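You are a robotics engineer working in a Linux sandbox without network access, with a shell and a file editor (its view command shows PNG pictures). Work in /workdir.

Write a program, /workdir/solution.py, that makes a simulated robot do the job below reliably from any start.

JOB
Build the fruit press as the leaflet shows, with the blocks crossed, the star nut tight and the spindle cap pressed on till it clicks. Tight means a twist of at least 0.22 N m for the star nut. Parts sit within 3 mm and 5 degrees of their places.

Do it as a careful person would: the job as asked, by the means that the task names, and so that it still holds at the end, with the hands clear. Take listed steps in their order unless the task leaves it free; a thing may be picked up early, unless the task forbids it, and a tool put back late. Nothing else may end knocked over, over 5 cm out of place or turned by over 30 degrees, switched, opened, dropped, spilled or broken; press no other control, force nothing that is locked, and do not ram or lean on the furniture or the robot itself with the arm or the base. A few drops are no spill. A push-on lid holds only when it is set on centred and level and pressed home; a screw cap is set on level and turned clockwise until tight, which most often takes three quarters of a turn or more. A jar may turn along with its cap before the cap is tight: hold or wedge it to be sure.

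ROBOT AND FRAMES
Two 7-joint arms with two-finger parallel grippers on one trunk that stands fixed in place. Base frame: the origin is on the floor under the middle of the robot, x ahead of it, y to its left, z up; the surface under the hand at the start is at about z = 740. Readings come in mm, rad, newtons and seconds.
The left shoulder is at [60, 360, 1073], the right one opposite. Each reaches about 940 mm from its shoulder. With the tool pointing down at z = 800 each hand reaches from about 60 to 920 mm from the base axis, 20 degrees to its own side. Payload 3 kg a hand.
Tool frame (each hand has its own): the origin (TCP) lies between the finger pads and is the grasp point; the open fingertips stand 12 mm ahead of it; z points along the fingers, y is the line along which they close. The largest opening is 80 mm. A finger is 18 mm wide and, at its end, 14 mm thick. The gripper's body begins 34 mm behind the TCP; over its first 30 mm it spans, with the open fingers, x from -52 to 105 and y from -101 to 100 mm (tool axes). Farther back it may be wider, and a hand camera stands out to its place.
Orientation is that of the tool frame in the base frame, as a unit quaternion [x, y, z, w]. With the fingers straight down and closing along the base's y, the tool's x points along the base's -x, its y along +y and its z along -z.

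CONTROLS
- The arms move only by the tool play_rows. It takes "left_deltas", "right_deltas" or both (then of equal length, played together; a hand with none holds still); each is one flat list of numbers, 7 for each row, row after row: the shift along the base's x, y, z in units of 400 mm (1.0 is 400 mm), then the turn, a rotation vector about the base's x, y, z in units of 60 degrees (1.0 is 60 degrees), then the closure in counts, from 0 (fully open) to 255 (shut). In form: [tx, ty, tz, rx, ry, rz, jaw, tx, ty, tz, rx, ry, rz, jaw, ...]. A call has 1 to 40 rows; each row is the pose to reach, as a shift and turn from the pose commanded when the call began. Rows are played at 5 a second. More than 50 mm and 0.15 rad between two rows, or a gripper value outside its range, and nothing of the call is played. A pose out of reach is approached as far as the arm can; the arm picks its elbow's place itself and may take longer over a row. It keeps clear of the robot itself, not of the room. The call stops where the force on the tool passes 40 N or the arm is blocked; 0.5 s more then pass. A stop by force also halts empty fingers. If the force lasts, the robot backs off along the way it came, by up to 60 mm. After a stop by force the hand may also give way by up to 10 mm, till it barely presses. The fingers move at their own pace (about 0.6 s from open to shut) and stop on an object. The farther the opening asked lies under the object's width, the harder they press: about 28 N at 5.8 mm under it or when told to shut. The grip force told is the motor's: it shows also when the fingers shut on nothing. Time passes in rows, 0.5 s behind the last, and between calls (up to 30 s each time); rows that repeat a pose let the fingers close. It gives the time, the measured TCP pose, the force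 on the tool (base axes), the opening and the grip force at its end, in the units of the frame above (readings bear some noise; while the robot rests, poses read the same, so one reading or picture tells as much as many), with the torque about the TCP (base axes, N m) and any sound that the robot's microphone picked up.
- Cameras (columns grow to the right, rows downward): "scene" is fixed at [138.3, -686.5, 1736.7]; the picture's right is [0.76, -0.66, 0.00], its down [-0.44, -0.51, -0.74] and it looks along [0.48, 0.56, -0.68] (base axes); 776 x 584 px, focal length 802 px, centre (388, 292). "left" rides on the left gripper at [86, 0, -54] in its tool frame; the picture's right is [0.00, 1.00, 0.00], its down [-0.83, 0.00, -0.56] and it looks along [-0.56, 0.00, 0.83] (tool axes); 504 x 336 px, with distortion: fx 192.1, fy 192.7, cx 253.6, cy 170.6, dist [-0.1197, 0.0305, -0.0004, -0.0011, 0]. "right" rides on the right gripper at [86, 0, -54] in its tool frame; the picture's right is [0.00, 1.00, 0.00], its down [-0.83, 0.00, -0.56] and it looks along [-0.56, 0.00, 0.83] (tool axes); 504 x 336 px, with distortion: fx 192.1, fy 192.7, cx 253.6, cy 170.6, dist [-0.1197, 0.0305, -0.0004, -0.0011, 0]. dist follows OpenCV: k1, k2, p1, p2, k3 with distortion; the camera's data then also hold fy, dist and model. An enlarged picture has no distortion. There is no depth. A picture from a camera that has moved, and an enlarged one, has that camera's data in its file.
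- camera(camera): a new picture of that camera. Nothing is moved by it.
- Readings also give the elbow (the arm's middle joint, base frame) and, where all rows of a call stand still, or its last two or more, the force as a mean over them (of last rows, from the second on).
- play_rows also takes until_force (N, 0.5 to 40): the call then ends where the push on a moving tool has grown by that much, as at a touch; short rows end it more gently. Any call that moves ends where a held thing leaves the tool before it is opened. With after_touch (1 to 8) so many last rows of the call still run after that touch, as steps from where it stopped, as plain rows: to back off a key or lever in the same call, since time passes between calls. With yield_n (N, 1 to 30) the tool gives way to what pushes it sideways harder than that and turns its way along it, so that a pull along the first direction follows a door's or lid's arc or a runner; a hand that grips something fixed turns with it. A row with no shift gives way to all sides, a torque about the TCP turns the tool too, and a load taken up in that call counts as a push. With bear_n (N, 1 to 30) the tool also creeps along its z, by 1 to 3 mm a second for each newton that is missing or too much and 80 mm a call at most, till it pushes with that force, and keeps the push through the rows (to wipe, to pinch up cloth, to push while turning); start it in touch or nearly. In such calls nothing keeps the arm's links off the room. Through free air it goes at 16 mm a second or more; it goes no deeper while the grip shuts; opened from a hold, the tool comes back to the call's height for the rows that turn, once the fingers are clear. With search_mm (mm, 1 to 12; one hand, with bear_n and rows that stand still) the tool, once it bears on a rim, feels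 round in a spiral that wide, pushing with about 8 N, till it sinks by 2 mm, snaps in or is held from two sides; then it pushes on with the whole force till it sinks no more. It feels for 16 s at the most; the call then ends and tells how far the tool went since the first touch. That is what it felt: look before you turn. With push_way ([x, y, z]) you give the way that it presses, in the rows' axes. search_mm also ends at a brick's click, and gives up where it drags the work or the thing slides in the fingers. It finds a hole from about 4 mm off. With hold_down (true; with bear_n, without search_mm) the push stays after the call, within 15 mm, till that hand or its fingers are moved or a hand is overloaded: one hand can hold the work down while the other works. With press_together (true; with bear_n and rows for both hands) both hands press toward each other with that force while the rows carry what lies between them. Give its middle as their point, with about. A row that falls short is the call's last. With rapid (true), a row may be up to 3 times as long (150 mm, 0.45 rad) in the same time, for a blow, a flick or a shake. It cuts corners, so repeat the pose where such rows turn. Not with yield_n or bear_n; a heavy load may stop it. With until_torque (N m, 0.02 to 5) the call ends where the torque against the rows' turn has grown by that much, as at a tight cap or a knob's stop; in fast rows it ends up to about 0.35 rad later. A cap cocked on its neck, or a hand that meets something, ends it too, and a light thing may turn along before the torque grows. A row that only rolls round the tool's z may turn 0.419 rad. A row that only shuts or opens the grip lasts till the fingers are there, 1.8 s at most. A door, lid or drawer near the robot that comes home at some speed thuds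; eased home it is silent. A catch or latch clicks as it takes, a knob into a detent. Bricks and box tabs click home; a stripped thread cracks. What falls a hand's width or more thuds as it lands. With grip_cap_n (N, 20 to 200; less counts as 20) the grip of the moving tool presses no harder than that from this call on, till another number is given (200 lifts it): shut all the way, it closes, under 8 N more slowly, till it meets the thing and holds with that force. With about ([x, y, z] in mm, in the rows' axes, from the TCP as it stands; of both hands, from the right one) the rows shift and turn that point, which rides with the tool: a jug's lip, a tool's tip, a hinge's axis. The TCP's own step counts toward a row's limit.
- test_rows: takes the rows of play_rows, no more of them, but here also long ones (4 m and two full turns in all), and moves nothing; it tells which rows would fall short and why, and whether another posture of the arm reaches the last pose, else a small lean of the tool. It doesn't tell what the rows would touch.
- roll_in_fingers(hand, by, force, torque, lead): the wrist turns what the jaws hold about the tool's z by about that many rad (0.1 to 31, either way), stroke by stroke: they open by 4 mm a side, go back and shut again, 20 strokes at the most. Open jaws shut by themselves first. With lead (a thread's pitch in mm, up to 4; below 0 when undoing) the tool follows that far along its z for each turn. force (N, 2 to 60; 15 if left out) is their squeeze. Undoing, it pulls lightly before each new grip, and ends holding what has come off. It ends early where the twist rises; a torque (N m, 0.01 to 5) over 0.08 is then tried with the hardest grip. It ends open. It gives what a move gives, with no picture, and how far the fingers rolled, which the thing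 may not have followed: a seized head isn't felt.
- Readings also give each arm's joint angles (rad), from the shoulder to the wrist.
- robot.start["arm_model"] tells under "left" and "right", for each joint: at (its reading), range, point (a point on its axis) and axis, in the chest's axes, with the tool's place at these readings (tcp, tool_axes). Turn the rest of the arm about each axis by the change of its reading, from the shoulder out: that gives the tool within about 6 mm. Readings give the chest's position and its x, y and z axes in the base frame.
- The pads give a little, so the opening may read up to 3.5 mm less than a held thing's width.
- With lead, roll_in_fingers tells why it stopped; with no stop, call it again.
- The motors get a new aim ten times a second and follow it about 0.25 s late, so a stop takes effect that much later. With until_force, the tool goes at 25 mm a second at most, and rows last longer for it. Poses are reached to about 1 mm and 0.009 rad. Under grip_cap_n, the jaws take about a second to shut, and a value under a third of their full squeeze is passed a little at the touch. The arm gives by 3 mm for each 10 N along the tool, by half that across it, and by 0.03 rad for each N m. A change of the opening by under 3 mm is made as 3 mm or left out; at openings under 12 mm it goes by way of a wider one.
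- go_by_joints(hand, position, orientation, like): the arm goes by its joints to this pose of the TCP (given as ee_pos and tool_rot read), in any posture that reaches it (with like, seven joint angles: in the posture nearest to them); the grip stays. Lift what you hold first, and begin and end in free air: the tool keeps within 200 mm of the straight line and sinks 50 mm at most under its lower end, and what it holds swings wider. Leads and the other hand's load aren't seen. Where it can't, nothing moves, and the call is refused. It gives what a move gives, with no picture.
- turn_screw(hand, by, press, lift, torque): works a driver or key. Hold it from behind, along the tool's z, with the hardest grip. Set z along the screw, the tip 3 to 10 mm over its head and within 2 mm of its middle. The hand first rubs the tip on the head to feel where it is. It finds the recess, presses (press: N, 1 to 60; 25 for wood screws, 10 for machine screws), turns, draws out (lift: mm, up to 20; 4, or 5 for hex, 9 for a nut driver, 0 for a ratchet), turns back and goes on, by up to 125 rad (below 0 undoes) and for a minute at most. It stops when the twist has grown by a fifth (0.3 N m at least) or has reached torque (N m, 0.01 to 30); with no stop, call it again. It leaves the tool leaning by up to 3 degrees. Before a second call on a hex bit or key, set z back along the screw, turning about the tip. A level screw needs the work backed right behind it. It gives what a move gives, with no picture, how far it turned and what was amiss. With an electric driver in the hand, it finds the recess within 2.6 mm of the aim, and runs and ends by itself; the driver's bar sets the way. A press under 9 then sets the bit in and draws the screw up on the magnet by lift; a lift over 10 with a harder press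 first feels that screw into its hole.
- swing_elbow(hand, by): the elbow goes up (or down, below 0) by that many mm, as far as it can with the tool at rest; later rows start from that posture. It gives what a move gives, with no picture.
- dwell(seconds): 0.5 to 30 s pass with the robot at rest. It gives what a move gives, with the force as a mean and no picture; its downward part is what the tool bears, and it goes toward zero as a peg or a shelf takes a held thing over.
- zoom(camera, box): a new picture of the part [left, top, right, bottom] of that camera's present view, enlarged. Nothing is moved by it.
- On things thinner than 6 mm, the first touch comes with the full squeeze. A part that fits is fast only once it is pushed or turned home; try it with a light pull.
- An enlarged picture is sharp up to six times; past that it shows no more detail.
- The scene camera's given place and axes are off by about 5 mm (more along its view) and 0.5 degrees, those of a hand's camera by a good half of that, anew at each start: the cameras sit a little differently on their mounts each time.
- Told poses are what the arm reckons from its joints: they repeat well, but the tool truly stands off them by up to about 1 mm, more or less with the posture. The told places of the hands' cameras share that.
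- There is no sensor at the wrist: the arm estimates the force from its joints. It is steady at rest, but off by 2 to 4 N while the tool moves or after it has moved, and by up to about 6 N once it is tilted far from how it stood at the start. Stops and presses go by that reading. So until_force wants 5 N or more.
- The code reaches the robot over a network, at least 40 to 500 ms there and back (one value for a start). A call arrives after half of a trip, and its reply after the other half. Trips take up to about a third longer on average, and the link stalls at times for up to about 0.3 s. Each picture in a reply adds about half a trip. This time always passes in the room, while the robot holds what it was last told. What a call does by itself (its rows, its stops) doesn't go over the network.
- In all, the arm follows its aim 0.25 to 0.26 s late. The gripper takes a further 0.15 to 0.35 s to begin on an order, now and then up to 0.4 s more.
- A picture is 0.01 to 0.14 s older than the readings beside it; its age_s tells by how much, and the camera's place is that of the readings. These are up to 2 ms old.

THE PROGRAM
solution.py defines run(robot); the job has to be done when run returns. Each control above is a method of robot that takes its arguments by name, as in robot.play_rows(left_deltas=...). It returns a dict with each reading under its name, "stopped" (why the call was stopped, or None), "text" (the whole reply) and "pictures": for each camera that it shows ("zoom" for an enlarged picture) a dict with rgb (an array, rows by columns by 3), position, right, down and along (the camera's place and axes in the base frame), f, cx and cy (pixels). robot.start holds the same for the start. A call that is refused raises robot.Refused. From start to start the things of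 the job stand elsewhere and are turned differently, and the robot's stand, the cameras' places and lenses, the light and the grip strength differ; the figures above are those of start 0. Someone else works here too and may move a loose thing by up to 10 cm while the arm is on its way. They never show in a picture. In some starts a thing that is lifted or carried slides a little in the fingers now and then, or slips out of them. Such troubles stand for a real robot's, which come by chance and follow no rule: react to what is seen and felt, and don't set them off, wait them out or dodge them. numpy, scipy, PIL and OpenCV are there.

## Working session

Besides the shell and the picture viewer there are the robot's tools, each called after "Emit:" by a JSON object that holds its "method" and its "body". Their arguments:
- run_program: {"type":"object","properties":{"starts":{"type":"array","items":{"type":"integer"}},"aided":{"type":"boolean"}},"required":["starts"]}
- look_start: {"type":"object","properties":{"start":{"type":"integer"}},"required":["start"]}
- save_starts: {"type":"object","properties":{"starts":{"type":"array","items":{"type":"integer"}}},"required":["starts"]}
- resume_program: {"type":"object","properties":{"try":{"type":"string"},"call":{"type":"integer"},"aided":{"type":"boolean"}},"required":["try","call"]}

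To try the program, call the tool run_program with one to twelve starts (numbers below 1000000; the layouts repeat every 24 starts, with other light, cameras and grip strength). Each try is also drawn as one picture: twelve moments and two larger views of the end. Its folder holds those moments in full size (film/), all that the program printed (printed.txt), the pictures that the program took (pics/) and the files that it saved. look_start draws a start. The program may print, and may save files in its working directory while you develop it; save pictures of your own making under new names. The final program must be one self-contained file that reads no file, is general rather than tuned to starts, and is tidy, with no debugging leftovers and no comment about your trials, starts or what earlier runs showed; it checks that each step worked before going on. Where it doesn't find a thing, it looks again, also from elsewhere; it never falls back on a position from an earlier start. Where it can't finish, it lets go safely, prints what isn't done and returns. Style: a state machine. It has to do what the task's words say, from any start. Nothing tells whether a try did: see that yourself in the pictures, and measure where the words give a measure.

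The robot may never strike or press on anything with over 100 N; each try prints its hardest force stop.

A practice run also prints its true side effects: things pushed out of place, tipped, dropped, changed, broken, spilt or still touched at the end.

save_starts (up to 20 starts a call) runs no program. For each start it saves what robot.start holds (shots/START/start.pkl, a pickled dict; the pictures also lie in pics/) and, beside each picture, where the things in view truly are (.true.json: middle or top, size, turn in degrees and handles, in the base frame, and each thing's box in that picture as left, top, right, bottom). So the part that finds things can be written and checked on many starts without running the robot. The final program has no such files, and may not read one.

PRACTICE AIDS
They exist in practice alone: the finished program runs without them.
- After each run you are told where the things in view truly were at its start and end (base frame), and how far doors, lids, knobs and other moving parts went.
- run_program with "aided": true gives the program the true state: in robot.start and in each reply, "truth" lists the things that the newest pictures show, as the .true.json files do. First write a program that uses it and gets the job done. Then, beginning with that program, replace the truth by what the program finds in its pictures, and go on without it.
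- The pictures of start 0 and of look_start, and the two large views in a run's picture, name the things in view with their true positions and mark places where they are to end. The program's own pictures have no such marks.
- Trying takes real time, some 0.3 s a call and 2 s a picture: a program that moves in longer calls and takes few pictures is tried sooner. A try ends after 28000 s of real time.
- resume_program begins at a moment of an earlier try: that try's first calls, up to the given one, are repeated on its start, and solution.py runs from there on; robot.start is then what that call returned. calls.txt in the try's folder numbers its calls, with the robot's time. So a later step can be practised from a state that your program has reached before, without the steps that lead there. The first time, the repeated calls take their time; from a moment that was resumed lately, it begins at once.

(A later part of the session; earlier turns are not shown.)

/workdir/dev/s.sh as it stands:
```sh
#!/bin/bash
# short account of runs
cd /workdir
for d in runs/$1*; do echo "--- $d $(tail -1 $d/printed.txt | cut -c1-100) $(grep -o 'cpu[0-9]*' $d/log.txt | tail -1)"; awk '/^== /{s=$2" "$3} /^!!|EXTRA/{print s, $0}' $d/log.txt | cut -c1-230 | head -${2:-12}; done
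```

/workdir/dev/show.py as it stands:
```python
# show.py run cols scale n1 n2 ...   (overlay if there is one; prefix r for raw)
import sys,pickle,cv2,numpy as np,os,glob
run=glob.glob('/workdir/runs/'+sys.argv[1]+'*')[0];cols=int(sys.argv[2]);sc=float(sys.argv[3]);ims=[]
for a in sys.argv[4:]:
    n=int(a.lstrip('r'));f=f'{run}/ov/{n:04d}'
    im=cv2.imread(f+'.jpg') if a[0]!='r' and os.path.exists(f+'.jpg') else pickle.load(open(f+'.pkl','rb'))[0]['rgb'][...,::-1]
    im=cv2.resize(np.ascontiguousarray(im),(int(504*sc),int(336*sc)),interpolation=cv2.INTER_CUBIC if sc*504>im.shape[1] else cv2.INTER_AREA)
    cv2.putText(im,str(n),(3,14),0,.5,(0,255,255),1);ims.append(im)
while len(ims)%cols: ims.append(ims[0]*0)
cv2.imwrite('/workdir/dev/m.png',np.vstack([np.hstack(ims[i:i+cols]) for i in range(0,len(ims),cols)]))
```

Emit:
{"method": "run_program", "body": {"starts": [0,1,2,4]}}

```text
start 0: the program ran to its end; ended at 971 s after 490 calls; force stops 0; side effects: none; picture: runs/021_start0/film.png
truly, at the start (base frame, mm): fruit press frame middle [744.0, 91.0, 833.0], turned -83.0 degrees; press stave middle [820.0, 490.0, 790.0], turned 0.0 degrees; press stave middle [820.0, 440.0, 790.0], turned 0.0 degrees; press stave middle [820.0, 390.0, 790.0], turned 0.0 degrees; press stave middle [820.0, 340.0, 790.0], turned 0.0 degrees; press stave middle [820.0, 290.0, 790.0], turned 0.0 degrees; press stave middle [745.0, 490.0, 790.0], turned 0.0 degrees; press stave middle [745.0, 440.0, 790.0], turned 0.0 degrees; press stave middle [745.0, 390.0, 790.0], turned 0.0 degrees; press stave middle [745.0, 340.0, 790.0], turned 0.0 degrees; press stave middle [745.0, 290.0, 790.0], turned 0.0 degrees; drain plate middle [800.0, -113.0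, 753.0], turned -90.0 degrees; half plate middle [829.0, -240.0, 767.0], turned -90.0 degrees; press block middle [700.0, -113.0, 753.0], turned -90.0 degrees; half plate middle [749.0, -240.0, 767.0], turned -90.0 degrees; press block middle [635.0, -113.0, 753.0], turned -90.0 degrees
truly, at the end (base frame, mm): fruit press frame middle [672.0, 97.0, 833.0], turned -141.0 degrees; press stave middle [732.0, 96.0, 840.0], turned -86.0 degrees; press stave middle [662.0, 39.0, 840.0], turned -14.0 degrees; press stave middle [655.0, 145.0, 840.0], turned 22.0 degrees; press stave middle [697.0, 40.0, 840.0], turned 21.0 degrees; press stave middle [723.0, 62.0, 840.0], turned 58.0 degrees; press stave middle [633.0, 57.0, 840.0], turned 130.0 degrees; press stave middle [690.0, 147.0, 840.0], turned -14.0 degrees; press stave middle [620.0, 89.0, 840.0], turned 93.0 degrees; press stave middle [629.0, 123.0, 840.0], turned 58.0 degrees; press stave middle [746.0, 289.0, 790.0], turned 1.0 degrees; drain plate middle [676.0, 93.0, 809.0], turned -84.0 degrees; half plate middle [691.0, 74.0, 827.0], turned -141.0 degrees; press block middle [700.0, -113.0, 753.0], turned -90.0 degrees; half plate middle [661.0, 111.0, 827.0], turned 39.0 degrees; press block middle [635.0, -113.0, 753.0], turned -90.0 degrees
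calibrate: the frame is not where it was
pick: the left arm stopped on its way: stopped in row 5 (left hand): the held thing left the tool; the commanded pose is now the measured one
no stave is in sight
no stave is in sight
no stave is in sight
no stave is in sight
Not done: a stave is not in place; a block is not in place; a block is not in place; a washer is not in place; a star nut is not in place; a spindle cap is not in place; the star nut is not tight; the cap has not clicked
built 12 calls 490 t 970.8

start 1: the program ran to its end; ended at 801 s after 388 calls; force stops 0; side effects: none; picture: runs/021_start1/film.png
truly, at the start (base frame, mm): fruit press frame middle [735.0, 118.0, 833.0], turned -66.0 degrees; press stave middle [808.0, 486.0, 790.0], turned -3.0 degrees; press stave middle [805.0, 436.0, 790.0], turned -3.0 degrees; press stave middle [802.0, 386.0, 790.0], turned -3.0 degrees; press stave middle [799.0, 336.0, 790.0], turned -3.0 degrees; press stave middle [797.0, 286.0, 790.0], turned -3.0 degrees; press stave middle [733.0, 490.0, 790.0], turned -3.0 degrees; press stave middle [730.0, 440.0, 790.0], turned -3.0 degrees; press stave middle [727.0, 390.0, 790.0], turned -3.0 degrees; press stave middle [724.0, 341.0, 790.0], turned -3.0 degrees; press stave middle [722.0, 291.0, 790.0], turned -3.0 degrees; drain plate middle [804.0, -110.0, 753.0], turned -88.0 degrees; half plate middle [839.0, -235.0, 767.0], turned -88.0 degrees; press block middle [705.0, -114.0, 753.0], turned -88.0 degrees; half plate middle [759.0, -239.0, 767.0], turned -88.0 degrees; press block middle [640.0, -117.0, 753.0], turned -88.0 degrees
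truly, at the end (base frame, mm): fruit press frame middle [631.0, 57.0, 833.0], turned -106.0 degrees; press stave middle [692.0, 57.0, 840.0], turned 92.0 degrees; press stave middle [652.0, 109.0, 840.0], turned -16.0 degrees; press stave middle [580.0, 53.0, 840.0], turned 92.0 degrees; press stave middle [655.0, 2.0, 840.0], turned 20.0 degrees; press stave middle [590.0, 87.0, 840.0], turned 55.0 degrees; press stave middle [681.0, 90.0, 840.0], turned -52.0 degrees; press stave middle [592.0, 20.0, 840.0], turned 128.0 degrees; press stave middle [620.0, 1.0, 840.0], turned -16.0 degrees; press stave middle [617.0, 108.0, 840.0], turned 19.0 degrees; press stave middle [683.0, 23.0, 840.0], turned 56.0 degrees; drain plate middle [636.0, 55.0, 809.0], turned -74.0 degrees; half plate middle [658.0, 49.0, 827.0], turned -106.0 degrees; press block middle [637.0, 55.0, 859.0], turned -16.0 degrees; half plate middle [613.0, 62.0, 827.0], turned 73.0 degrees; press block middle [640.0, -117.0, 753.0], turned -88.0 degrees
calibrate: the frame is not where it was
choose: no hand can bring a block to its place
choose: no hand can bring a block to its place
choose: no hand can bring a block to its place
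choose: no hand can bring a block to its place
choose: no hand can bring a block to its place
choose: no hand can bring a block to its place
choose: no hand can bring a block to its place
choose: no hand can bring a block to its place
choose: no hand can bring a block to its place
choose: no hand can bring a block to its place
choose: no hand can bring a block to its place
choose: no hand can bring a block to its place
choose: no hand can bring a block to its place
choose: no hand can bring a block to its place
choose: no hand can bring a block to its place
choose: no hand can bring a block to its place
Not done: a block is not in place; a washer is not in place; a star nut is not in place; a spindle cap is not in place; the star nut is not tight; the cap has not clicked
built 14 calls 388 t 800.5

start 2: the program ran to its end; ended at 938 s after 474 calls; force stops 0; side effects: none; picture: runs/021_start2/film.png
truly, at the start (base frame, mm): fruit press frame middle [740.0, -15.0, 833.0], turned -101.0 degrees; press stave middle [793.0, 348.0, 790.0], turned 3.0 degrees; press stave middle [795.0, 299.0, 790.0], turned 3.0 degrees; press stave middle [798.0, 249.0, 790.0], turned 3.0 degrees; press stave middle [800.0, 199.0, 790.0], turned 3.0 degrees; press stave middle [803.0, 149.0, 790.0], turned 3.0 degrees; press stave middle [718.0, 345.0, 790.0], turned 3.0 degrees; press stave middle [720.0, 295.0, 790.0], turned 3.0 degrees; press stave middle [723.0, 245.0, 790.0], turned 3.0 degrees; press stave middle [725.0, 195.0, 790.0], turned 3.0 degrees; press stave middle [728.0, 145.0, 790.0], turned 3.0 degrees; drain plate middle [794.0, -249.0, 753.0], turned -85.0 degrees; half plate middle [835.0, -373.0, 767.0], turned -85.0 degrees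; press block middle [695.0, -258.0, 753.0], turned -85.0 degrees; half plate middle [755.0, -380.0, 767.0], turned -85.0 degrees; press block middle [630.0, -264.0, 753.0], turned -85.0 degrees
truly, at the end (base frame, mm): fruit press frame middle [639.0, -18.0, 833.0], turned -104.0 degrees; press stave middle [693.0, -49.0, 840.0], turned -122.0 degrees; press stave middle [631.0, -74.0, 840.0], turned -14.0 degrees; press stave middle [771.0, 248.0, 786.0], turned -12.0 degrees; press stave middle [666.0, -71.0, 840.0], turned 22.0 degrees; press stave middle [781.0, 147.0, 789.0], turned 3.0 degrees; press stave middle [659.0, 35.0, 840.0], turned -14.0 degrees; press stave middle [589.0, -23.0, 840.0], turned 94.0 degrees; press stave middle [624.0, 33.0, 840.0], turned 22.0 degrees; press stave middle [597.0, 10.0, 840.0], turned 58.0 degrees; press stave middle [725.0, 145.0, 791.0], turned 3.0 degrees; drain plate middle [645.0, -20.0, 809.0], turned -69.0 degrees; half plate middle [668.0, -25.0, 827.0], turned -105.0 degrees; press block middle [695.0, -258.0, 753.0], turned -85.0 degrees; half plate middle [621.0, -13.0, 827.0], turned 76.0 degrees; press block middle [630.0, -264.0, 753.0], turned -85.0 degrees
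pick: the half plate is not where it was
insert: the half plate doesn't go in
insert: the stave doesn't go in
insert: the stave doesn't go in
insert: the stave doesn't go in
pick: the stave is not where it was
insert: the stave doesn't go in
insert: the stave doesn't go in
insert: the stave doesn't go in
pick: the jaws missed the stave
choose: no hand can bring a stave to its place
choose: no hand can bring a stave to its place
choose: no hand can bring a stave to its place
choose: no hand can bring a stave to its place
choose: no hand can bring a stave to its place
choose: no hand can bring a stave to its place
Not done: a stave is not in place; a stave is not in place; a stave is not in place; a block is not in place; a block is not in place; a washer is not in place; a star nut is not in place; a spindle cap is not in place; the star nut is not tight; the cap has not clicked
built 10 calls 474 t 938.4

start 4: the program ran to its end; ended at 688 s after 328 calls; force stops 0; side effects: none; picture: runs/021_start4/film.png
truly, at the start (base frame, mm): fruit press frame middle [726.0, 108.0, 833.0], turned -92.0 degrees; press stave middle [820.0, 490.0, 790.0], turned 0.0 degrees; press stave middle [820.0, 440.0, 790.0], turned 0.0 degrees; press stave middle [820.0, 390.0, 790.0], turned 0.0 degrees; press stave middle [820.0, 340.0, 790.0], turned 0.0 degrees; press stave middle [820.0, 290.0, 790.0], turned 0.0 degrees; press stave middle [745.0, 490.0, 790.0], turned 0.0 degrees; press stave middle [745.0, 440.0, 790.0], turned 0.0 degrees; press stave middle [745.0, 390.0, 790.0], turned 0.0 degrees; press stave middle [745.0, 340.0, 790.0], turned 0.0 degrees; press stave middle [745.0, 290.0, 790.0], turned 0.0 degrees; drain plate middle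 [792.0, -105.0, 753.0], turned -84.0 degrees; half plate middle [834.0, -228.0, 767.0], turned -84.0 degrees; press block middle [692.0, -116.0, 753.0], turned -84.0 degrees; half plate middle [755.0, -236.0, 767.0], turned -84.0 degrees; press block middle [628.0, -123.0, 753.0], turned -84.0 degrees
truly, at the end (base frame, mm): fruit press frame middle [671.0, 76.0, 833.0], turned -152.0 degrees; press stave middle [624.0, 45.0, 840.0], turned 118.0 degrees; press stave middle [698.0, 121.0, 840.0], turned -26.0 degrees; press stave middle [664.0, 126.0, 840.0], turned 10.0 degrees; press stave middle [682.0, 15.0, 840.0], turned 10.0 degrees; press stave middle [633.0, 110.0, 840.0], turned 46.0 degrees; press stave middle [745.0, 490.0, 790.0], turned 0.0 degrees; press stave middle [728.0, 63.0, 840.0], turned -98.0 degrees; press stave middle [649.0, 21.0, 840.0], turned -26.0 degrees; press stave middle [618.0, 79.0, 840.0], turned 82.0 degrees; press stave middle [714.0, 31.0, 840.0], turned 45.0 degrees; drain plate middle [674.0, 70.0, 809.0], turned -71.0 degrees; half plate middle [662.0, 92.0, 827.0], turned 28.0 degrees; press block middle [692.0, -116.0, 753.0], turned -84.0 degrees; half plate middle [686.0, 50.0, 827.0], turned -152.0 degrees; press block middle [628.0, -123.0, 753.0], turned -84.0 degrees
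choose: no hand can bring a stave to its place
choose: no hand can bring a stave to its place
choose: no hand can bring a stave to its place
choose: no hand can bring a stave to its place
choose: no hand can bring a stave to its place
choose: no hand can bring a stave to its place
choose: no hand can bring a stave to its place
choose: no hand can bring a stave to its place
choose: no hand can bring a stave to its place
choose: no hand can bring a stave to its place
choose: no hand can bring a stave to its place
choose: no hand can bring a stave to its place
choose: no hand can bring a stave to its place
choose: no hand can bring a stave to its place
choose: no hand can bring a stave to its place
choose: no hand can bring a stave to its place
choose: no hand can bring a stave to its place
choose: no hand can bring a stave to its place
Not done: a stave is not in place; a block is not in place; a block is not in place; a washer is not in place; a star nut is not in place; a spindle cap is not in place; the star nut is not tight; the cap has not clicked
built 12 calls 328 t 688.1
```

```bash
cd /workdir; dev/s.sh 021 30
```

```text
--- runs/021_start0 built 12 calls 490 t 970.8 cpu158
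CALIBRATE #12 !! calibrate: the frame is not where it was
PICK #144 !! pick: the left arm stopped on its way: stopped in row 5 (left hand): the held thing left the tool; the commanded pose is now the measured one
CHOOSE #371 !! no stave is in sight
CHOOSE #398 !! no stave is in sight
CHOOSE #426 !! no stave is in sight
CHOOSE #456 !! no stave is in sight
LEAVE #487 !! Not done: a stave is not in place; a block is not in place; a block is not in place; a washer is not in place; a star nut is not in place; a spindle cap is not in place; the star nut is not tight; the cap has not cli
--- runs/021_start1 built 14 calls 388 t 800.5 cpu158
CALIBRATE #12 !! calibrate: the frame is not where it was
CHOOSE #385 !! choose: no hand can bring a block to its place
CHOOSE #386 !! choose: no hand can bring a block to its place
CHOOSE #386 !! choose: no hand can bring a block to its place
CHOOSE #386 !! choose: no hand can bring a block to its place
CHOOSE #386 !! choose: no hand can bring a block to its place
CHOOSE #386 !! choose: no hand can bring a block to its place
CHOOSE #386 !! choose: no hand can bring a block to its place
CHOOSE #386 !! choose: no hand can bring a block to its place
CHOOSE #386 !! choose: no hand can bring a block to its place
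CHOOSE #386 !! choose: no hand can bring a block to its place
CHOOSE #386 !! choose: no hand can bring a block to its place
CHOOSE #386 !! choose: no hand can bring a block to its place
CHOOSE #386 !! choose: no hand can bring a block to its place
CHOOSE #386 !! choose: no hand can bring a block to its place
CHOOSE #386 !! choose: no hand can bring a block to its place
CHOOSE #386 !! choose: no hand can bring a block to its place
LEAVE #386 !! Not done: a block is not in place; a washer is not in place; a star nut is not in place; a spindle cap is not in place; the star nut is not tight; the cap has not clicked
--- runs/021_start2 built 10 calls 474 t 938.4 cpu167
PICK #61 !! pick: the half plate is not where it was
INSERT #123 !! insert: the half plate doesn't go in
INSERT #166 !! SLID (-18.2 0.4 -3.6|0.3 11.6 -0.1)
INSERT #166 !! insert: the stave doesn't go in
INSERT #176 !! SLID (-0.2 0.6 -0.3|0.3 0.0 0.2)
INSERT #176 !! insert: the stave doesn't go in
INSERT #183 !! insert: the stave doesn't go in
PICK #198 !! pick: the stave is not where it was
INSERT #306 !! SLID (-17.5 1.1 -3.9|0.8 11.2 0.3)
INSERT #306 !! insert: the stave doesn't go in
INSERT #317 !! SLID (0.2 -1.5 2.4|-0.9 0.1 -1.0)
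INSERT #317 !! insert: the stave doesn't go in
INSERT #325 !! insert: the stave doesn't go in
PICK #341 !! pick: the jaws missed the stave
INSERT #392 !! SLID (-1.0 0.1 -6.6|0.4 -3.2 0.1)
CHOOSE #470 !! choose: no hand can bring a stave to its place
CHOOSE #471 !! choose: no hand can bring a stave to its place
CHOOSE #471 !! choose: no hand can bring a stave to its place
CHOOSE #471 !! choose: no hand can bring a stave to its place
CHOOSE #471 !! choose: no hand can bring a stave to its place
CHOOSE #471 !! choose: no hand can bring a stave to its place
LEAVE #471 !! Not done: a stave is not in place; a stave is not in place; a stave is not in place; a block is not in place; a block is not in place; a washer is not in place; a star nut is not in place; a spindle cap is not in pla
--- runs/021_start4 built 12 calls 328 t 688.1 cpu138
CHOOSE #324 !! choose: no hand can bring a stave to its place
CHOOSE #325 !! choose: no hand can bring a stave to its place
CHOOSE #325 !! choose: no hand can bring a stave to its place
CHOOSE #325 !! choose: no hand can bring a stave to its place
CHOOSE #325 !! choose: no hand can bring a stave to its place
CHOOSE #325 !! choose: no hand can bring a stave to its place
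CHOOSE #325 !! choose: no hand can bring a stave to its place
CHOOSE #325 !! choose: no hand can bring a stave to its place
CHOOSE #325 !! choose: no hand can bring a stave to its place
CHOOSE #325 !! choose: no hand can bring a stave to its place
CHOOSE #325 !! choose: no hand can bring a stave to its place
CHOOSE #325 !! choose: no hand can bring a stave to its place
CHOOSE #325 !! choose: no hand can bring a stave to its place
CHOOSE #325 !! choose: no hand can bring a stave to its place
CHOOSE #325 !! choose: no hand can bring a stave to its place
CHOOSE #325 !! choose: no hand can bring a stave to its place
CHOOSE #325 !! choose: no hand can bring a stave to its place
CHOOSE #325 !! choose: no hand can bring a stave to its place
LEAVE #325 !! Not done: a stave is not in place; a block is not in place; a block is not in place; a washer is not in place; a star nut is not in place; a spindle cap is not in place; the star nut is not tight; the cap has not cli
```

```bash
cd /workdir; awk '/== PICK #15[0-9]/{p=1} /== PICK #19/{exit} p' runs/021_start2/log.txt | cut -c1-200 | grep -v "fit .* frame" | uniq | head -70
```

```text
== PICK #155 t397 cpu133 stave left grip 0 (804.5 148.0 750.0|-0.0 -0.0 3.3) -> (-17.5 -53.9 59.5|-0.0 0.0 162.0) cost 0.8
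  #156 t407 l rows 23  -> [772.4, 116.9, 960.9] F[-0.2, 1.2, 2.9] T[-0.28, 0.04, -0.26] w16.4 g0 E[ 297  267 1278]  
  #157 t409 l rows 6  -> [801.7, 147.3, 952.2] F[0.2, 1.3, 0.3] T[-0.22, 0.09, -0.18] w16.4 g0 E[ 308  313 1281]  
  #158 t410 l rows 3  -> [802.4, 148.5, 887.6] F[0.2, 0.5, -0.8] T[-0.18, -0.06, -0.07] w16.4 g0 E[ 329  301 1249]  
    fit #159 stave 0.94 (801.3 148.4 750.0|0.0 -0.0 2.6)
    fit #159 stave 0.58 (798.3 148.1 750.0|0.0 -0.0 -0.2)
  #160 t412 l rows 3  -> [798.8, 148.2, 850.1] F[0.9, 2.9, -1.3] T[-0.27, -0.03, -0.32] w16.4 g0 E[ 338  291 1230]  
    fit #161 stave 0.82 (801.2 148.4 750.0|0.0 -0.0 2.3)
  #162 t415 l rows 7 {'until_force': 8} -> [798.6, 148.4, 826.8] F[-0.7, 1.9, 0.6] T[-0.3, -0.16, -0.22] w16.4 g0 E[ 344  285 1215]  
    fit #163 stave 0.80 (801.9 148.6 750.0|0.0 -0.0 3.2)
  #164 t416 l rows 2  -> [799.8, 148.1, 826.8] F[-0.1, 0.3, 0.2] T[-0.23, -0.02, -0.22] w16.4 g0 E[ 344  285 1215]  
  #165 t418 l rows 3  -> [799.8, 148.1, 826.9] F[-0.1, 0.3, 0.2] T[-0.23, -0.02, -0.22] w7.5 g28 E[ 344  285 1215]  
  #166 t420 l rows 5  -> [799.5, 147.6, 853.1] F[0.3, 0.6, -0.6] T[-0.22, -0.03, -0.23] w7.5 g28 E[ 337  291 1231]  
== INSERT #166 t420 cpu134
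  #167 t423 l rows 13  -> [595.2, 8.1, 952.9] F[-0.3, 1.9, 1.8] T[-0.28, 0.06, -0.38] w7.5 g28 E[ 225  214 1314]  
    fit #168 stave 0.84 (595.8 10.3 876.5|-0.1 0.4 57.9) d [-0.4  0.1  0.5] [0.1 0.3 0. ]
    fit #168 stave 0.84 (595.8 10.5 878.2|0.0 0.4 57.9) d [-0.4  0.4  2.3] [0.2 0.2 0.1]
  #169 t426 l rows 3  -> [595.5, 8.3, 933.7] F[-0.8, 2.0, 2.2] T[-0.36, 0.06, -0.31] w7.5 g28 E[ 231  210 1308]  
    fit #170 stave 0.72 (596.2 11.1 857.5|0.3 0.2 57.9) d [-0.4  0.7  0.8] [ 0.3 -0.1  0. ]
    fit #170 stave 0.92 (586.6 -4.7 853.2|-5.7 10.9 57.5) d [-10.1 -15.2  -3.6] [ 0.3 11.6 -0.1]
!! SLID (-18.2 0.4 -3.6|0.3 11.6 -0.1)
  #171 t428 l rows 3  -> [596.5, 8.0, 938.8] F[0.2, 1.4, 1.3] T[-0.24, 0.1, -0.44] w7.5 g28 E[ 227  189 1296]  
  #172 t429 l rows 2  -> [595.9, 9.6, 939.4] F[1.6, 2.0, 1.9] T[-0.32, 0.09, -0.38] w7.5 g28 E[ 227  190 1297]  
  #173 t430 l rows 2  -> [596.4, 8.2, 938.9] F[0.0, 3.0, 1.4] T[-0.31, 0.04, -0.38] w7.5 g28 E[ 227  189 1296]  
  #174 t432 l rows 9 {'until_force': 9} -> [595.9, 8.6, 932.1] F[0.2, 1.7, 1.0] T[-0.31, -0.07, -0.31] w7.5 g28 E[ 229  188 1293]  
  #175 t434 l rows 15 {'until_force': 9} -> [596.0, 8.4, 929.1] F[-0.5, 1.5, 2.4] T[-0.32, -0.08, -0.38] w7.5 g28 E[ 230  187 1292] row 3 (left hand): the force on the tool changed by as much 
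!! insert: the stave doesn't go in
== RECOVER #175 t434 cpu135
  #176 t436 l rows 7  -> [595.7, 8.7, 1009.6] F[-0.5, 2.8, 0.0] T[-0.25, -0.04, -0.44] w7.5 g28 E[ 211  205 1318]  
== CHOOSE #176 t436 cpu135
== INSERT #176 t436 cpu135
  #177 t437 l rows 3  -> [596.6, 9.2, 958.1] F[-0.2, 1.2, 3.0] T[-0.39, -0.03, -0.3] w7.5 g28 E[ 222  196 1304]  
    fit #178 stave 0.60 (596.3 9.8 875.9|-0.0 0.2 57.5) d [-0.4 -0.2 -0.3] [0.1 0.1 0.1]
    fit #178 stave 0.87 (596.1 10.1 875.9|0.2 0.2 57.5) d [-0.6  0.1 -0.3] [0.3 0.  0.2]
!! SLID (-0.2 0.6 -0.3|0.3 0.0 0.2)
  #179 t440 l rows 3  -> [596.1, 8.6, 939.0] F[0.4, 1.2, 3.8] T[-0.38, 0.16, -0.25] w7.5 g28 E[ 227  191 1297]  
    fit #180 stave 0.88 (595.9 9.0 856.4|-0.1 -0.3 57.8) d [-0.   0.2 -0.2] [ 0.  -0.2  0.2]
    fit #180 stave 0.96 (596.8 8.4 856.2|-0.6 -0.6 57.5) d [ 0.8 -0.4 -0.4] [-0.5 -0.2 -0.1]
  #181 t443 l rows 9 {'until_force': 9} -> [596.3, 8.3, 931.3] F[0.9, 0.5, 1.3] T[-0.17, 0.06, -0.22] w7.5 g28 E[ 230  189 1293]  
  #182 t445 l rows 14 {'until_force': 9} -> [596.1, 7.7, 929.0] F[1.7, 0.1, 2.1] T[-0.19, 0.1, -0.12] w7.5 g28 E[ 230  188 1292] row 3 (left hand): the force on the tool changed by as much 
!! insert: the stave doesn't go in
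== RECOVER #182 t445 cpu136
  #183 t447 l rows 7  -> [596.1, 8.8, 1010.1] F[-2.6, 1.0, 1.1] T[-0.21, -0.27, -0.5] w7.5 g28 E[ 211  207 1319]  
== CHOOSE #183 t447 cpu136
== INSERT #183 t447 cpu136
  #184 t448 l rows 3  -> [596.2, 8.8, 957.9] F[0.9, 2.0, 2.6] T[-0.45, 0.05, -0.26] w7.5 g28 E[ 223  196 1303]  
    fit #185 stave 0.97 (595.5 8.9 874.6|0.0 0.4 58.0) d [-0.4 -0.5 -0.9] [0.2 0.2 0. ]
    fit #185 stave 0.75 (595.4 9.0 874.5|0.2 0.5 57.8) d [-0.5 -0.4 -1. ] [ 0.3  0.2 -0.1]
  #186 t451 l rows 3  -> [596.2, 8.4, 938.8] F[1.1, 1.7, 1.6] T[-0.27, 0.12, -0.22] w7.5 g28 E[ 228  191 1296]  
    fit #187 stave 0.88 (594.7 8.5 856.8|0.0 0.9 58.0) d [-1.1 -0.4  0.1] [0.3 0.6 0.1]
    fit #187 stave 0.89 (594.7 8.5 857.0|0.1 1.0 58.3) d [-1.  -0.4  0.3] [0.5 0.7 0.4]
  #188 t454 l rows 9 {'until_force': 9} -> [596.4, 8.6, 930.8] F[0.6, 2.3, 1.9] T[-0.33, 0.05, -0.3] w7.5 g28 E[ 230  189 1293]  
  #189 t455 l rows 14 {'until_force': 9} -> [596.7, 9.0, 929.1] F[0.9, 0.9, 3.5] T[-0.3, 0.19, -0.36] w7.5 g28 E[ 231  189 1293] row 3 (left hand): the force on the tool changed by as much 
!! insert: the stave doesn't go in
== RECOVER #189 t455 cpu138
  #190 t457 l rows 7  -> [596.0, 9.1, 1009.5] F[0.4, 1.0, 1.9] T[-0.25, 0.07, -0.17] w7.5 g28 E[ 211  207 1319]  
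== CHOOSE #190 t457 cpu138
== SET_DOWN #190 t457 cpu138
  #191 t460 l rows 9  -> [801.7, 148.7, 950.9] F[0.6, 0.9, 1.0] T[-0.21, -0.06, -0.22] w7.5 g28 E[ 305  289 1277]  
  #192 t462 l rows 4  -> [802.4, 149.1, 853.7] F[0.4, -0.3, 1.7] T[-0.03, 0.2, -0.1] w7.5 g28 E[ 336  269 1223]  
    fit #193 stave 0.91 (801.8 148.4 772.2|-0.1 0.4 3.3) d [ 0.2 -0.2  0.1] [ 0.  -0.1  0. ]
    fit #193 stave 0.91 (801.9 148.4 772.4|-0.2 0.4 3.3) d [ 0.3 -0.2  0.3] [ 0.  -0.1  0. ]
  #194 t463 l rows 2  -> [801.4, 147.5, 847.2] F[-0.1, 0.6, 4.6] T[-0.33, 0.17, -0.22] w7.5 g28 E[ 337  267 1219]  
  #195 t464 l rows 17 {'until_force': 6} -> [801.1, 148.0, 847.1] F[0.9, 1.2, 2.4] T[-0.27, 0.18, -0.17] w7.5 g28 E[ 337  267 1219] row 3 (left hand): the force on the tool changed by as much 
  #196 t466 l rows 3  -> [802.1, 147.5, 846.9] F[0.3, 0.2, 2.2] T[-0.17, 0.21, -0.19] w15.6 g0 E[ 337  267 1219]  
  #197 t468 l rows 5  -> [801.6, 147.9, 891.8] F[0.4, 0.6, 0.5] T[-0.29, 0.16, -0.24] w15.6 g0 E[ 323  273 1246]  
    fit #198 stave 0.65 (807.8 149.3 757.2|0.0 -0.0 3.3)
    fit #198 stave 0.70 (807.2 149.3 757.0|0.0 -0.0 3.2)
    fit #198 stave 0.66 (805.4 149.2 758.6|-0.0 -0.0 3.2)
    fit #198 stave 0.49 (805.4 147.7 758.1|0.0 -0.0 2.7)
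```

```bash
cd /workdir; ls runs/021_start2/ov/ | grep pkl | awk -F. '$1>150 && $1<200{printf "%s ",$1}'; python dev/show.py 021_start2 3 0.9 $(ls runs/021_start2/ov/ | grep pkl | awk -F. '$1>160 && $1<200{printf "%d ",$1}')
```

```text
0151 0153 0155 0159 0161 0163 0168 0170 0178 0180 0185 0187 0193 0198 
```

View /workdir/dev/m.png

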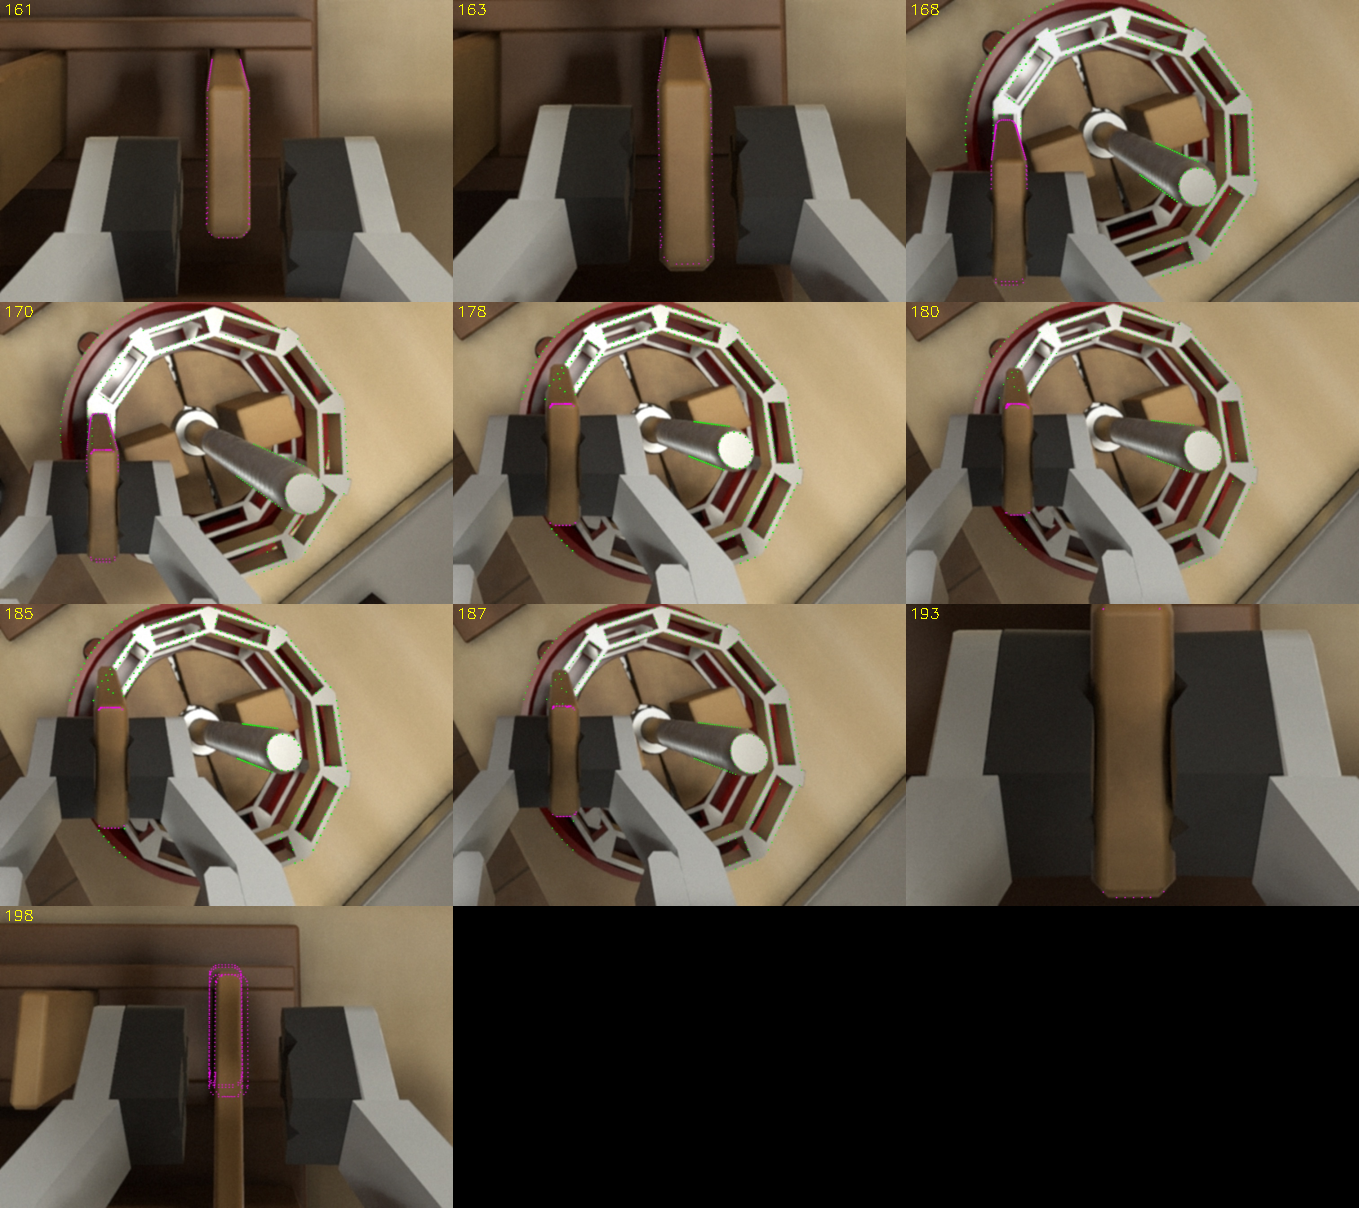

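```bash
cd /workdir; f=runs/021_start2/log.txt; awk '/== PICK #11[0-9]/{p=1} /== PICK #14/{exit} p' $f | cut -c1-170 | grep -v "fit .* frame" | uniq | grep -v "rows [0-9]*  ->" | head -40; grep -B8 -A14 "SLID (-1.0" $f | cut -c1-170 | grep -v "fit .* frame"; grep -A8 "== PICK #61" $f | cut -c1-150;  grep -h SEAT runs/021*/log.txt | awk '{print $2,$3,$(NF-3),$NF}' | sed 's/|.*\s/ /' | sort | awk '{k=$1" "$2; a[k]=a[k]" "$3"/"$4} END{for(k in a) print k,a[k]}'
```

```text
== PICK #113 t285 cpu88 half plate right grip 0 (657.2 -382.2 743.9|-0.0 0.0 -149.1) -> (-0.0 0.0 63.5|0.0 -0.0 -0.0) cost 2.1
    fit #116 half 0.78 (658.0 -382.9 742.9|-0.0 0.0 -148.8)
    fit #116 half 0.78 (658.0 -382.9 742.9|-0.0 0.0 -148.7)
    fit #116 half 0.78 (658.0 -382.9 742.9|-0.0 0.0 -148.8)
    fit #118 half 0.72 (658.2 -382.9 743.5|0.0 0.0 -149.0)
  #119 t304 r rows 6 {'until_force': 8} -> [668.6, -401.7, 791.8] F[1.8, -1.5, 0.6] T[0.06, 0.1, 0.0] w26.5 g0 E[ 329 -285 1242]  
    fit #120 half 0.67 (658.0 -382.8 744.0|0.0 0.0 -149.2)
== INSERT #123 t309 cpu95
    fit #126 half 0.78 (646.7 -19.1 876.2|0.2 -0.1 -103.9) d [ 0.2  0.  -0.2] [ 0.1  0.1 -0.1]
    fit #126 half 0.79 (646.9 -19.2 876.0|0.7 -0.7 -103.8) d [ 0.3 -0.  -0.3] [ 0.8  0.1 -0.1]
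    fit #128 half 0.77 (646.7 -19.8 858.3|0.3 -0.1 -103.8) d [0.  0.1 0. ] [ 0.2  0.1 -0. ]
    fit #128 half 0.77 (646.9 -19.9 858.2|0.7 -0.6 -103.8) d [ 0.2  0.  -0.2] [ 0.7  0.1 -0. ]
  #129 t320 r rows 10 {'until_force': 9} -> [666.4, -24.4, 898.7] F[-0.2, 0.2, 0.3] T[-0.06, 0.06, 0.11] w21.3 g28 E[ 283 -186 1236]  
  #130 t323 r rows 13 {'until_force': 9} -> [666.6, -23.8, 867.6] F[-0.4, -0.5, -1.2] T[0.07, 0.01, 0.06] w21.3 g28 E[ 287 -179 1222] row 11 (right hand): the force on th
!! insert: the half plate doesn't go in
== RECOVER #130 t323 cpu96
== CHOOSE #131 t326 cpu96
== INSERT #131 t326 cpu96
    fit #134 half 0.82 (645.9 -19.6 877.3|-0.4 0.3 -103.6) d [-0.5 -0.2  0.3] [-0.5 -0.1  0.1]
    fit #134 half 0.83 (645.8 -19.6 877.5|-0.8 0.9 -103.6) d [-0.6 -0.2  0.4] [-1.1 -0.   0.1]
    fit #136 half 0.75 (645.7 -19.3 858.6|-0.4 0.1 -104.1) d [-0.7 -0.1  0.5] [-0.3 -0.1  0.1]
    fit #136 half 0.74 (645.6 -19.3 858.7|-0.2 -0.1 -104.2) d [-0.8 -0.1  0.6] [-0.1 -0.2 -0. ]
  #137 t334 r rows 10 {'until_force': 9} -> [666.5, -24.2, 898.7] F[0.8, 0.1, -1.2] T[0.08, 0.06, 0.15] w21.3 g28 E[ 283 -185 1235]  
  #138 t337 r rows 13 {'until_force': 9} -> [667.2, -24.5, 852.9] F[-2.9, -2.8, 3.0] T[0.16, -0.05, 0.01] w21.3 g28 E[ 291 -180 1218]  
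== VERIFY #139 t339 cpu97
    fit #141 half 0.83 (646.6 -19.6 802.9|-0.0 0.1 -104.1)
    fit #141 half 0.40 (646.4 -20.0 805.4|0.1 0.1 -111.6)
   SEAT half plate True (-0.0 0.0 62.2|0.0 -0.0 -0.2) (-0.0 -0.0 -1.3|-0.0 0.0 -0.2)
== CHOOSE #141 t341 cpu97
  #143 swing_elbow {'hand': 'right', 'by': 50.72240899146405} [-32.0, -396.2, 1384.1]  ['t: 348.3']
== CALIBRATE #143 t348 cpu98
   mount (-1.1 -0.1 1.1|-0.2 -0.1 0.1) frame (644.4 -19.4 740.2|-0.0 0.0 -104.3)
== CHOOSE #155 t397 cpu133
== PICK #155 t397 cpu133 stave left grip 0 (804.5 148.0 750.0|-0.0 -0.0 3.3) -> (-17.5 -53.9 59.5|-0.0 0.0 162.0) cost 0.8
    fit #159 stave 0.94 (801.3 148.4 750.0|0.0 -0.0 2.6)
    fit #159 stave 0.58 (798.3 148.1 750.0|0.0 -0.0 -0.2)
    fit #161 stave 0.82 (801.2 148.4 750.0|0.0 -0.0 2.3)
  #162 t415 l rows 7 {'until_force': 8} -> [798.6, 148.4, 826.8] F[-0.7, 1.9, 0.6] T[-0.3, -0.16, -0.22] w16.4 g0 E[ 344  285 1215]  
    fit #163 stave 0.80 (801.9 148.6 750.0|0.0 -0.0 3.2)
== INSERT #166 t420 cpu134
    fit #395 stave 0.89 (588.9 -26.4 872.3|1.8 -1.0 94.1) d [-0.3 -0.8 -3.3] [ 0.4 -1.9  0.4]
  #396 t797 l rows 3  -> [589.4, -26.5, 933.6] F[1.6, 2.7, 1.1] T[-0.2, 0.13, -0.1] w7.5 g28 E[ 307  202 1216]  
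    fit #397 stave 0.65 (588.9 -23.3 856.4|0.1 -0.4 93.8) d [ 0.5  0.8 -0.4] [-0.2 -0.4 -0. ]
    fit #397 stave 0.92 (588.3 -25.1 850.2|2.8 -2.0 93.9) d [-0.1 -1.  -6.6] [ 0.4 -3.2  0.1]
!! SLID (-1.0 0.1 -6.6|0.4 -3.2 0.1)
  #398 t798 l rows 2  -> [588.5, -20.5, 940.5] F[1.0, 1.1, 0.4] T[-0.01, -0.08, -0.32] w7.5 g28 E[ 308  220 1232]  
  #399 t801 l rows 10 {'until_force': 9} -> [588.8, -21.5, 932.6] F[-1.6, -0.1, 2.4] T[0.02, -0.15, -0.28] w7.5 g28 E[ 310  220 1230]  
  #400 t805 l rows 14 {'until_force': 9} -> [588.5, -23.9, 885.3] F[2.1, 0.6, 2.7] T[-0.14, 0.0, -0.1] w7.5 g27 E[ 318  214 1211] row 14 (left hand): the force on the too
  #401 t807 l rows 3  -> [588.5, -23.9, 885.3] F[1.5, 1.4, 1.9] T[-0.18, 0.02, -0.08] w15.6 g0 E[ 318  214 1211]  
== VERIFY #401 t807 cpu157
  #402 t809 l rows 7  -> [588.7, -17.4, 985.3] F[0.1, -0.6, 1.2] T[0.13, -0.12, -0.22] w15.6 g0 E[ 282  303 1305]  
    fit #403 stave 0.91 (588.5 -23.6 800.4|-0.1 -0.1 94.3)
   SEAT stave True (17.5 -53.9 59.9|-0.0 -0.0 -161.4) (0.0 0.0 0.4|-0.0 -0.0 0.6)
== CHOOSE #403 t809 cpu158
== PICK #403 t809 cpu158 stave left grip 0 (795.9 297.7 750.0|-0.0 -0.0 3.3) -> (56.7 -0.0 59.5|-0.0 -0.0 90.0) cost 0.8
  #404 t813 l rows 14  -> [793.2, 297.9, 932.9] F[0.8, 1.4, -0.1] T[-0.11, 0.05, -0.19] w15.6 g0 E[ 303  448 1272]  
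  #405 swing_elbow {'hand': 'left', 'by': 32.06460999522258} [302.0, 398.0, 1289.1]  ['t: 814.9']
== PICK #61 t164 cpu58 half plate right grip 0 (726.0 -376.9 742.0|-0.0 0.0 -84.7) -> (-0.0 0.0 63.5|-0.0 0.0 180.0) cost 2.0
  #62 t170 r rows 19  -> [748.7, -375.3, 955.7] F[-0.8, -0.1, -0.3] T[-0.01, -0.08, 0.05] w27.0 g0 E[ 336 -289 1233]  
  #63 t172 r rows 4  -> [748.5, -374.6, 850.0] F[-0.5, -1.1, -1.4] T[0.0, 0.01, 0.08] w27.0 g0 E[ 353 -279 1193]  
    fit #64 half 0.12 (728.0 -360.6 753.8|0.0 -0.0 -82.8)
    fit #64 half 0.05 (714.3 -357.7 744.4|-0.0 0.0 -87.6)
    fit #64 half 0.06 (714.6 -360.7 747.7|-0.0 0.0 -80.5)
    fit #64 half 0.12 (728.0 -360.6 753.8|0.0 -0.0 -82.8)
!! pick: the half plate is not where it was
== RECOVER #64 t172 cpu66
drain plate  -0.0/0.0) 0.0/-0.0) 0.0/-0.0) 0.0/0.0)
stave True  -0.0/-0.3) -0.0/-0.4) -0.0/0.3) -0.0/0.6) 0.0/-0.1) 0.0/-0.1) 0.0/-0.2) 0.0/-0.2) 0.0/-0.3) 0.0/-0.7) 0.0/-1.4) 0.0/-1.8) 0.0/0.1) 0.0/0.1) 0.0/0.2) 0.0/0.2) 0.0/0.4) 0.0/0.5) 0.0/0.6) 0.0/0.6) 0.0/0.6) 0.0/0.6) 0.0/0.7) 0.0/0.7) 0.0/0.7) 0.0/0.7) 0.0/0.8) 0.0/1.0) 0.0/1.1) 0.0/1.1) 0.0/1.3) 0.0/1.4) 0.0/1.6) 0.0/1.6) 0.0/2.1)
half plate  -0.0/-0.2) -0.0/-0.3) 0.0/-0.0) 0.0/-0.2) 0.0/-0.4) 0.0/0.2) 0.0/0.4) 0.0/0.9)
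block True  0.0/-0.1)
```

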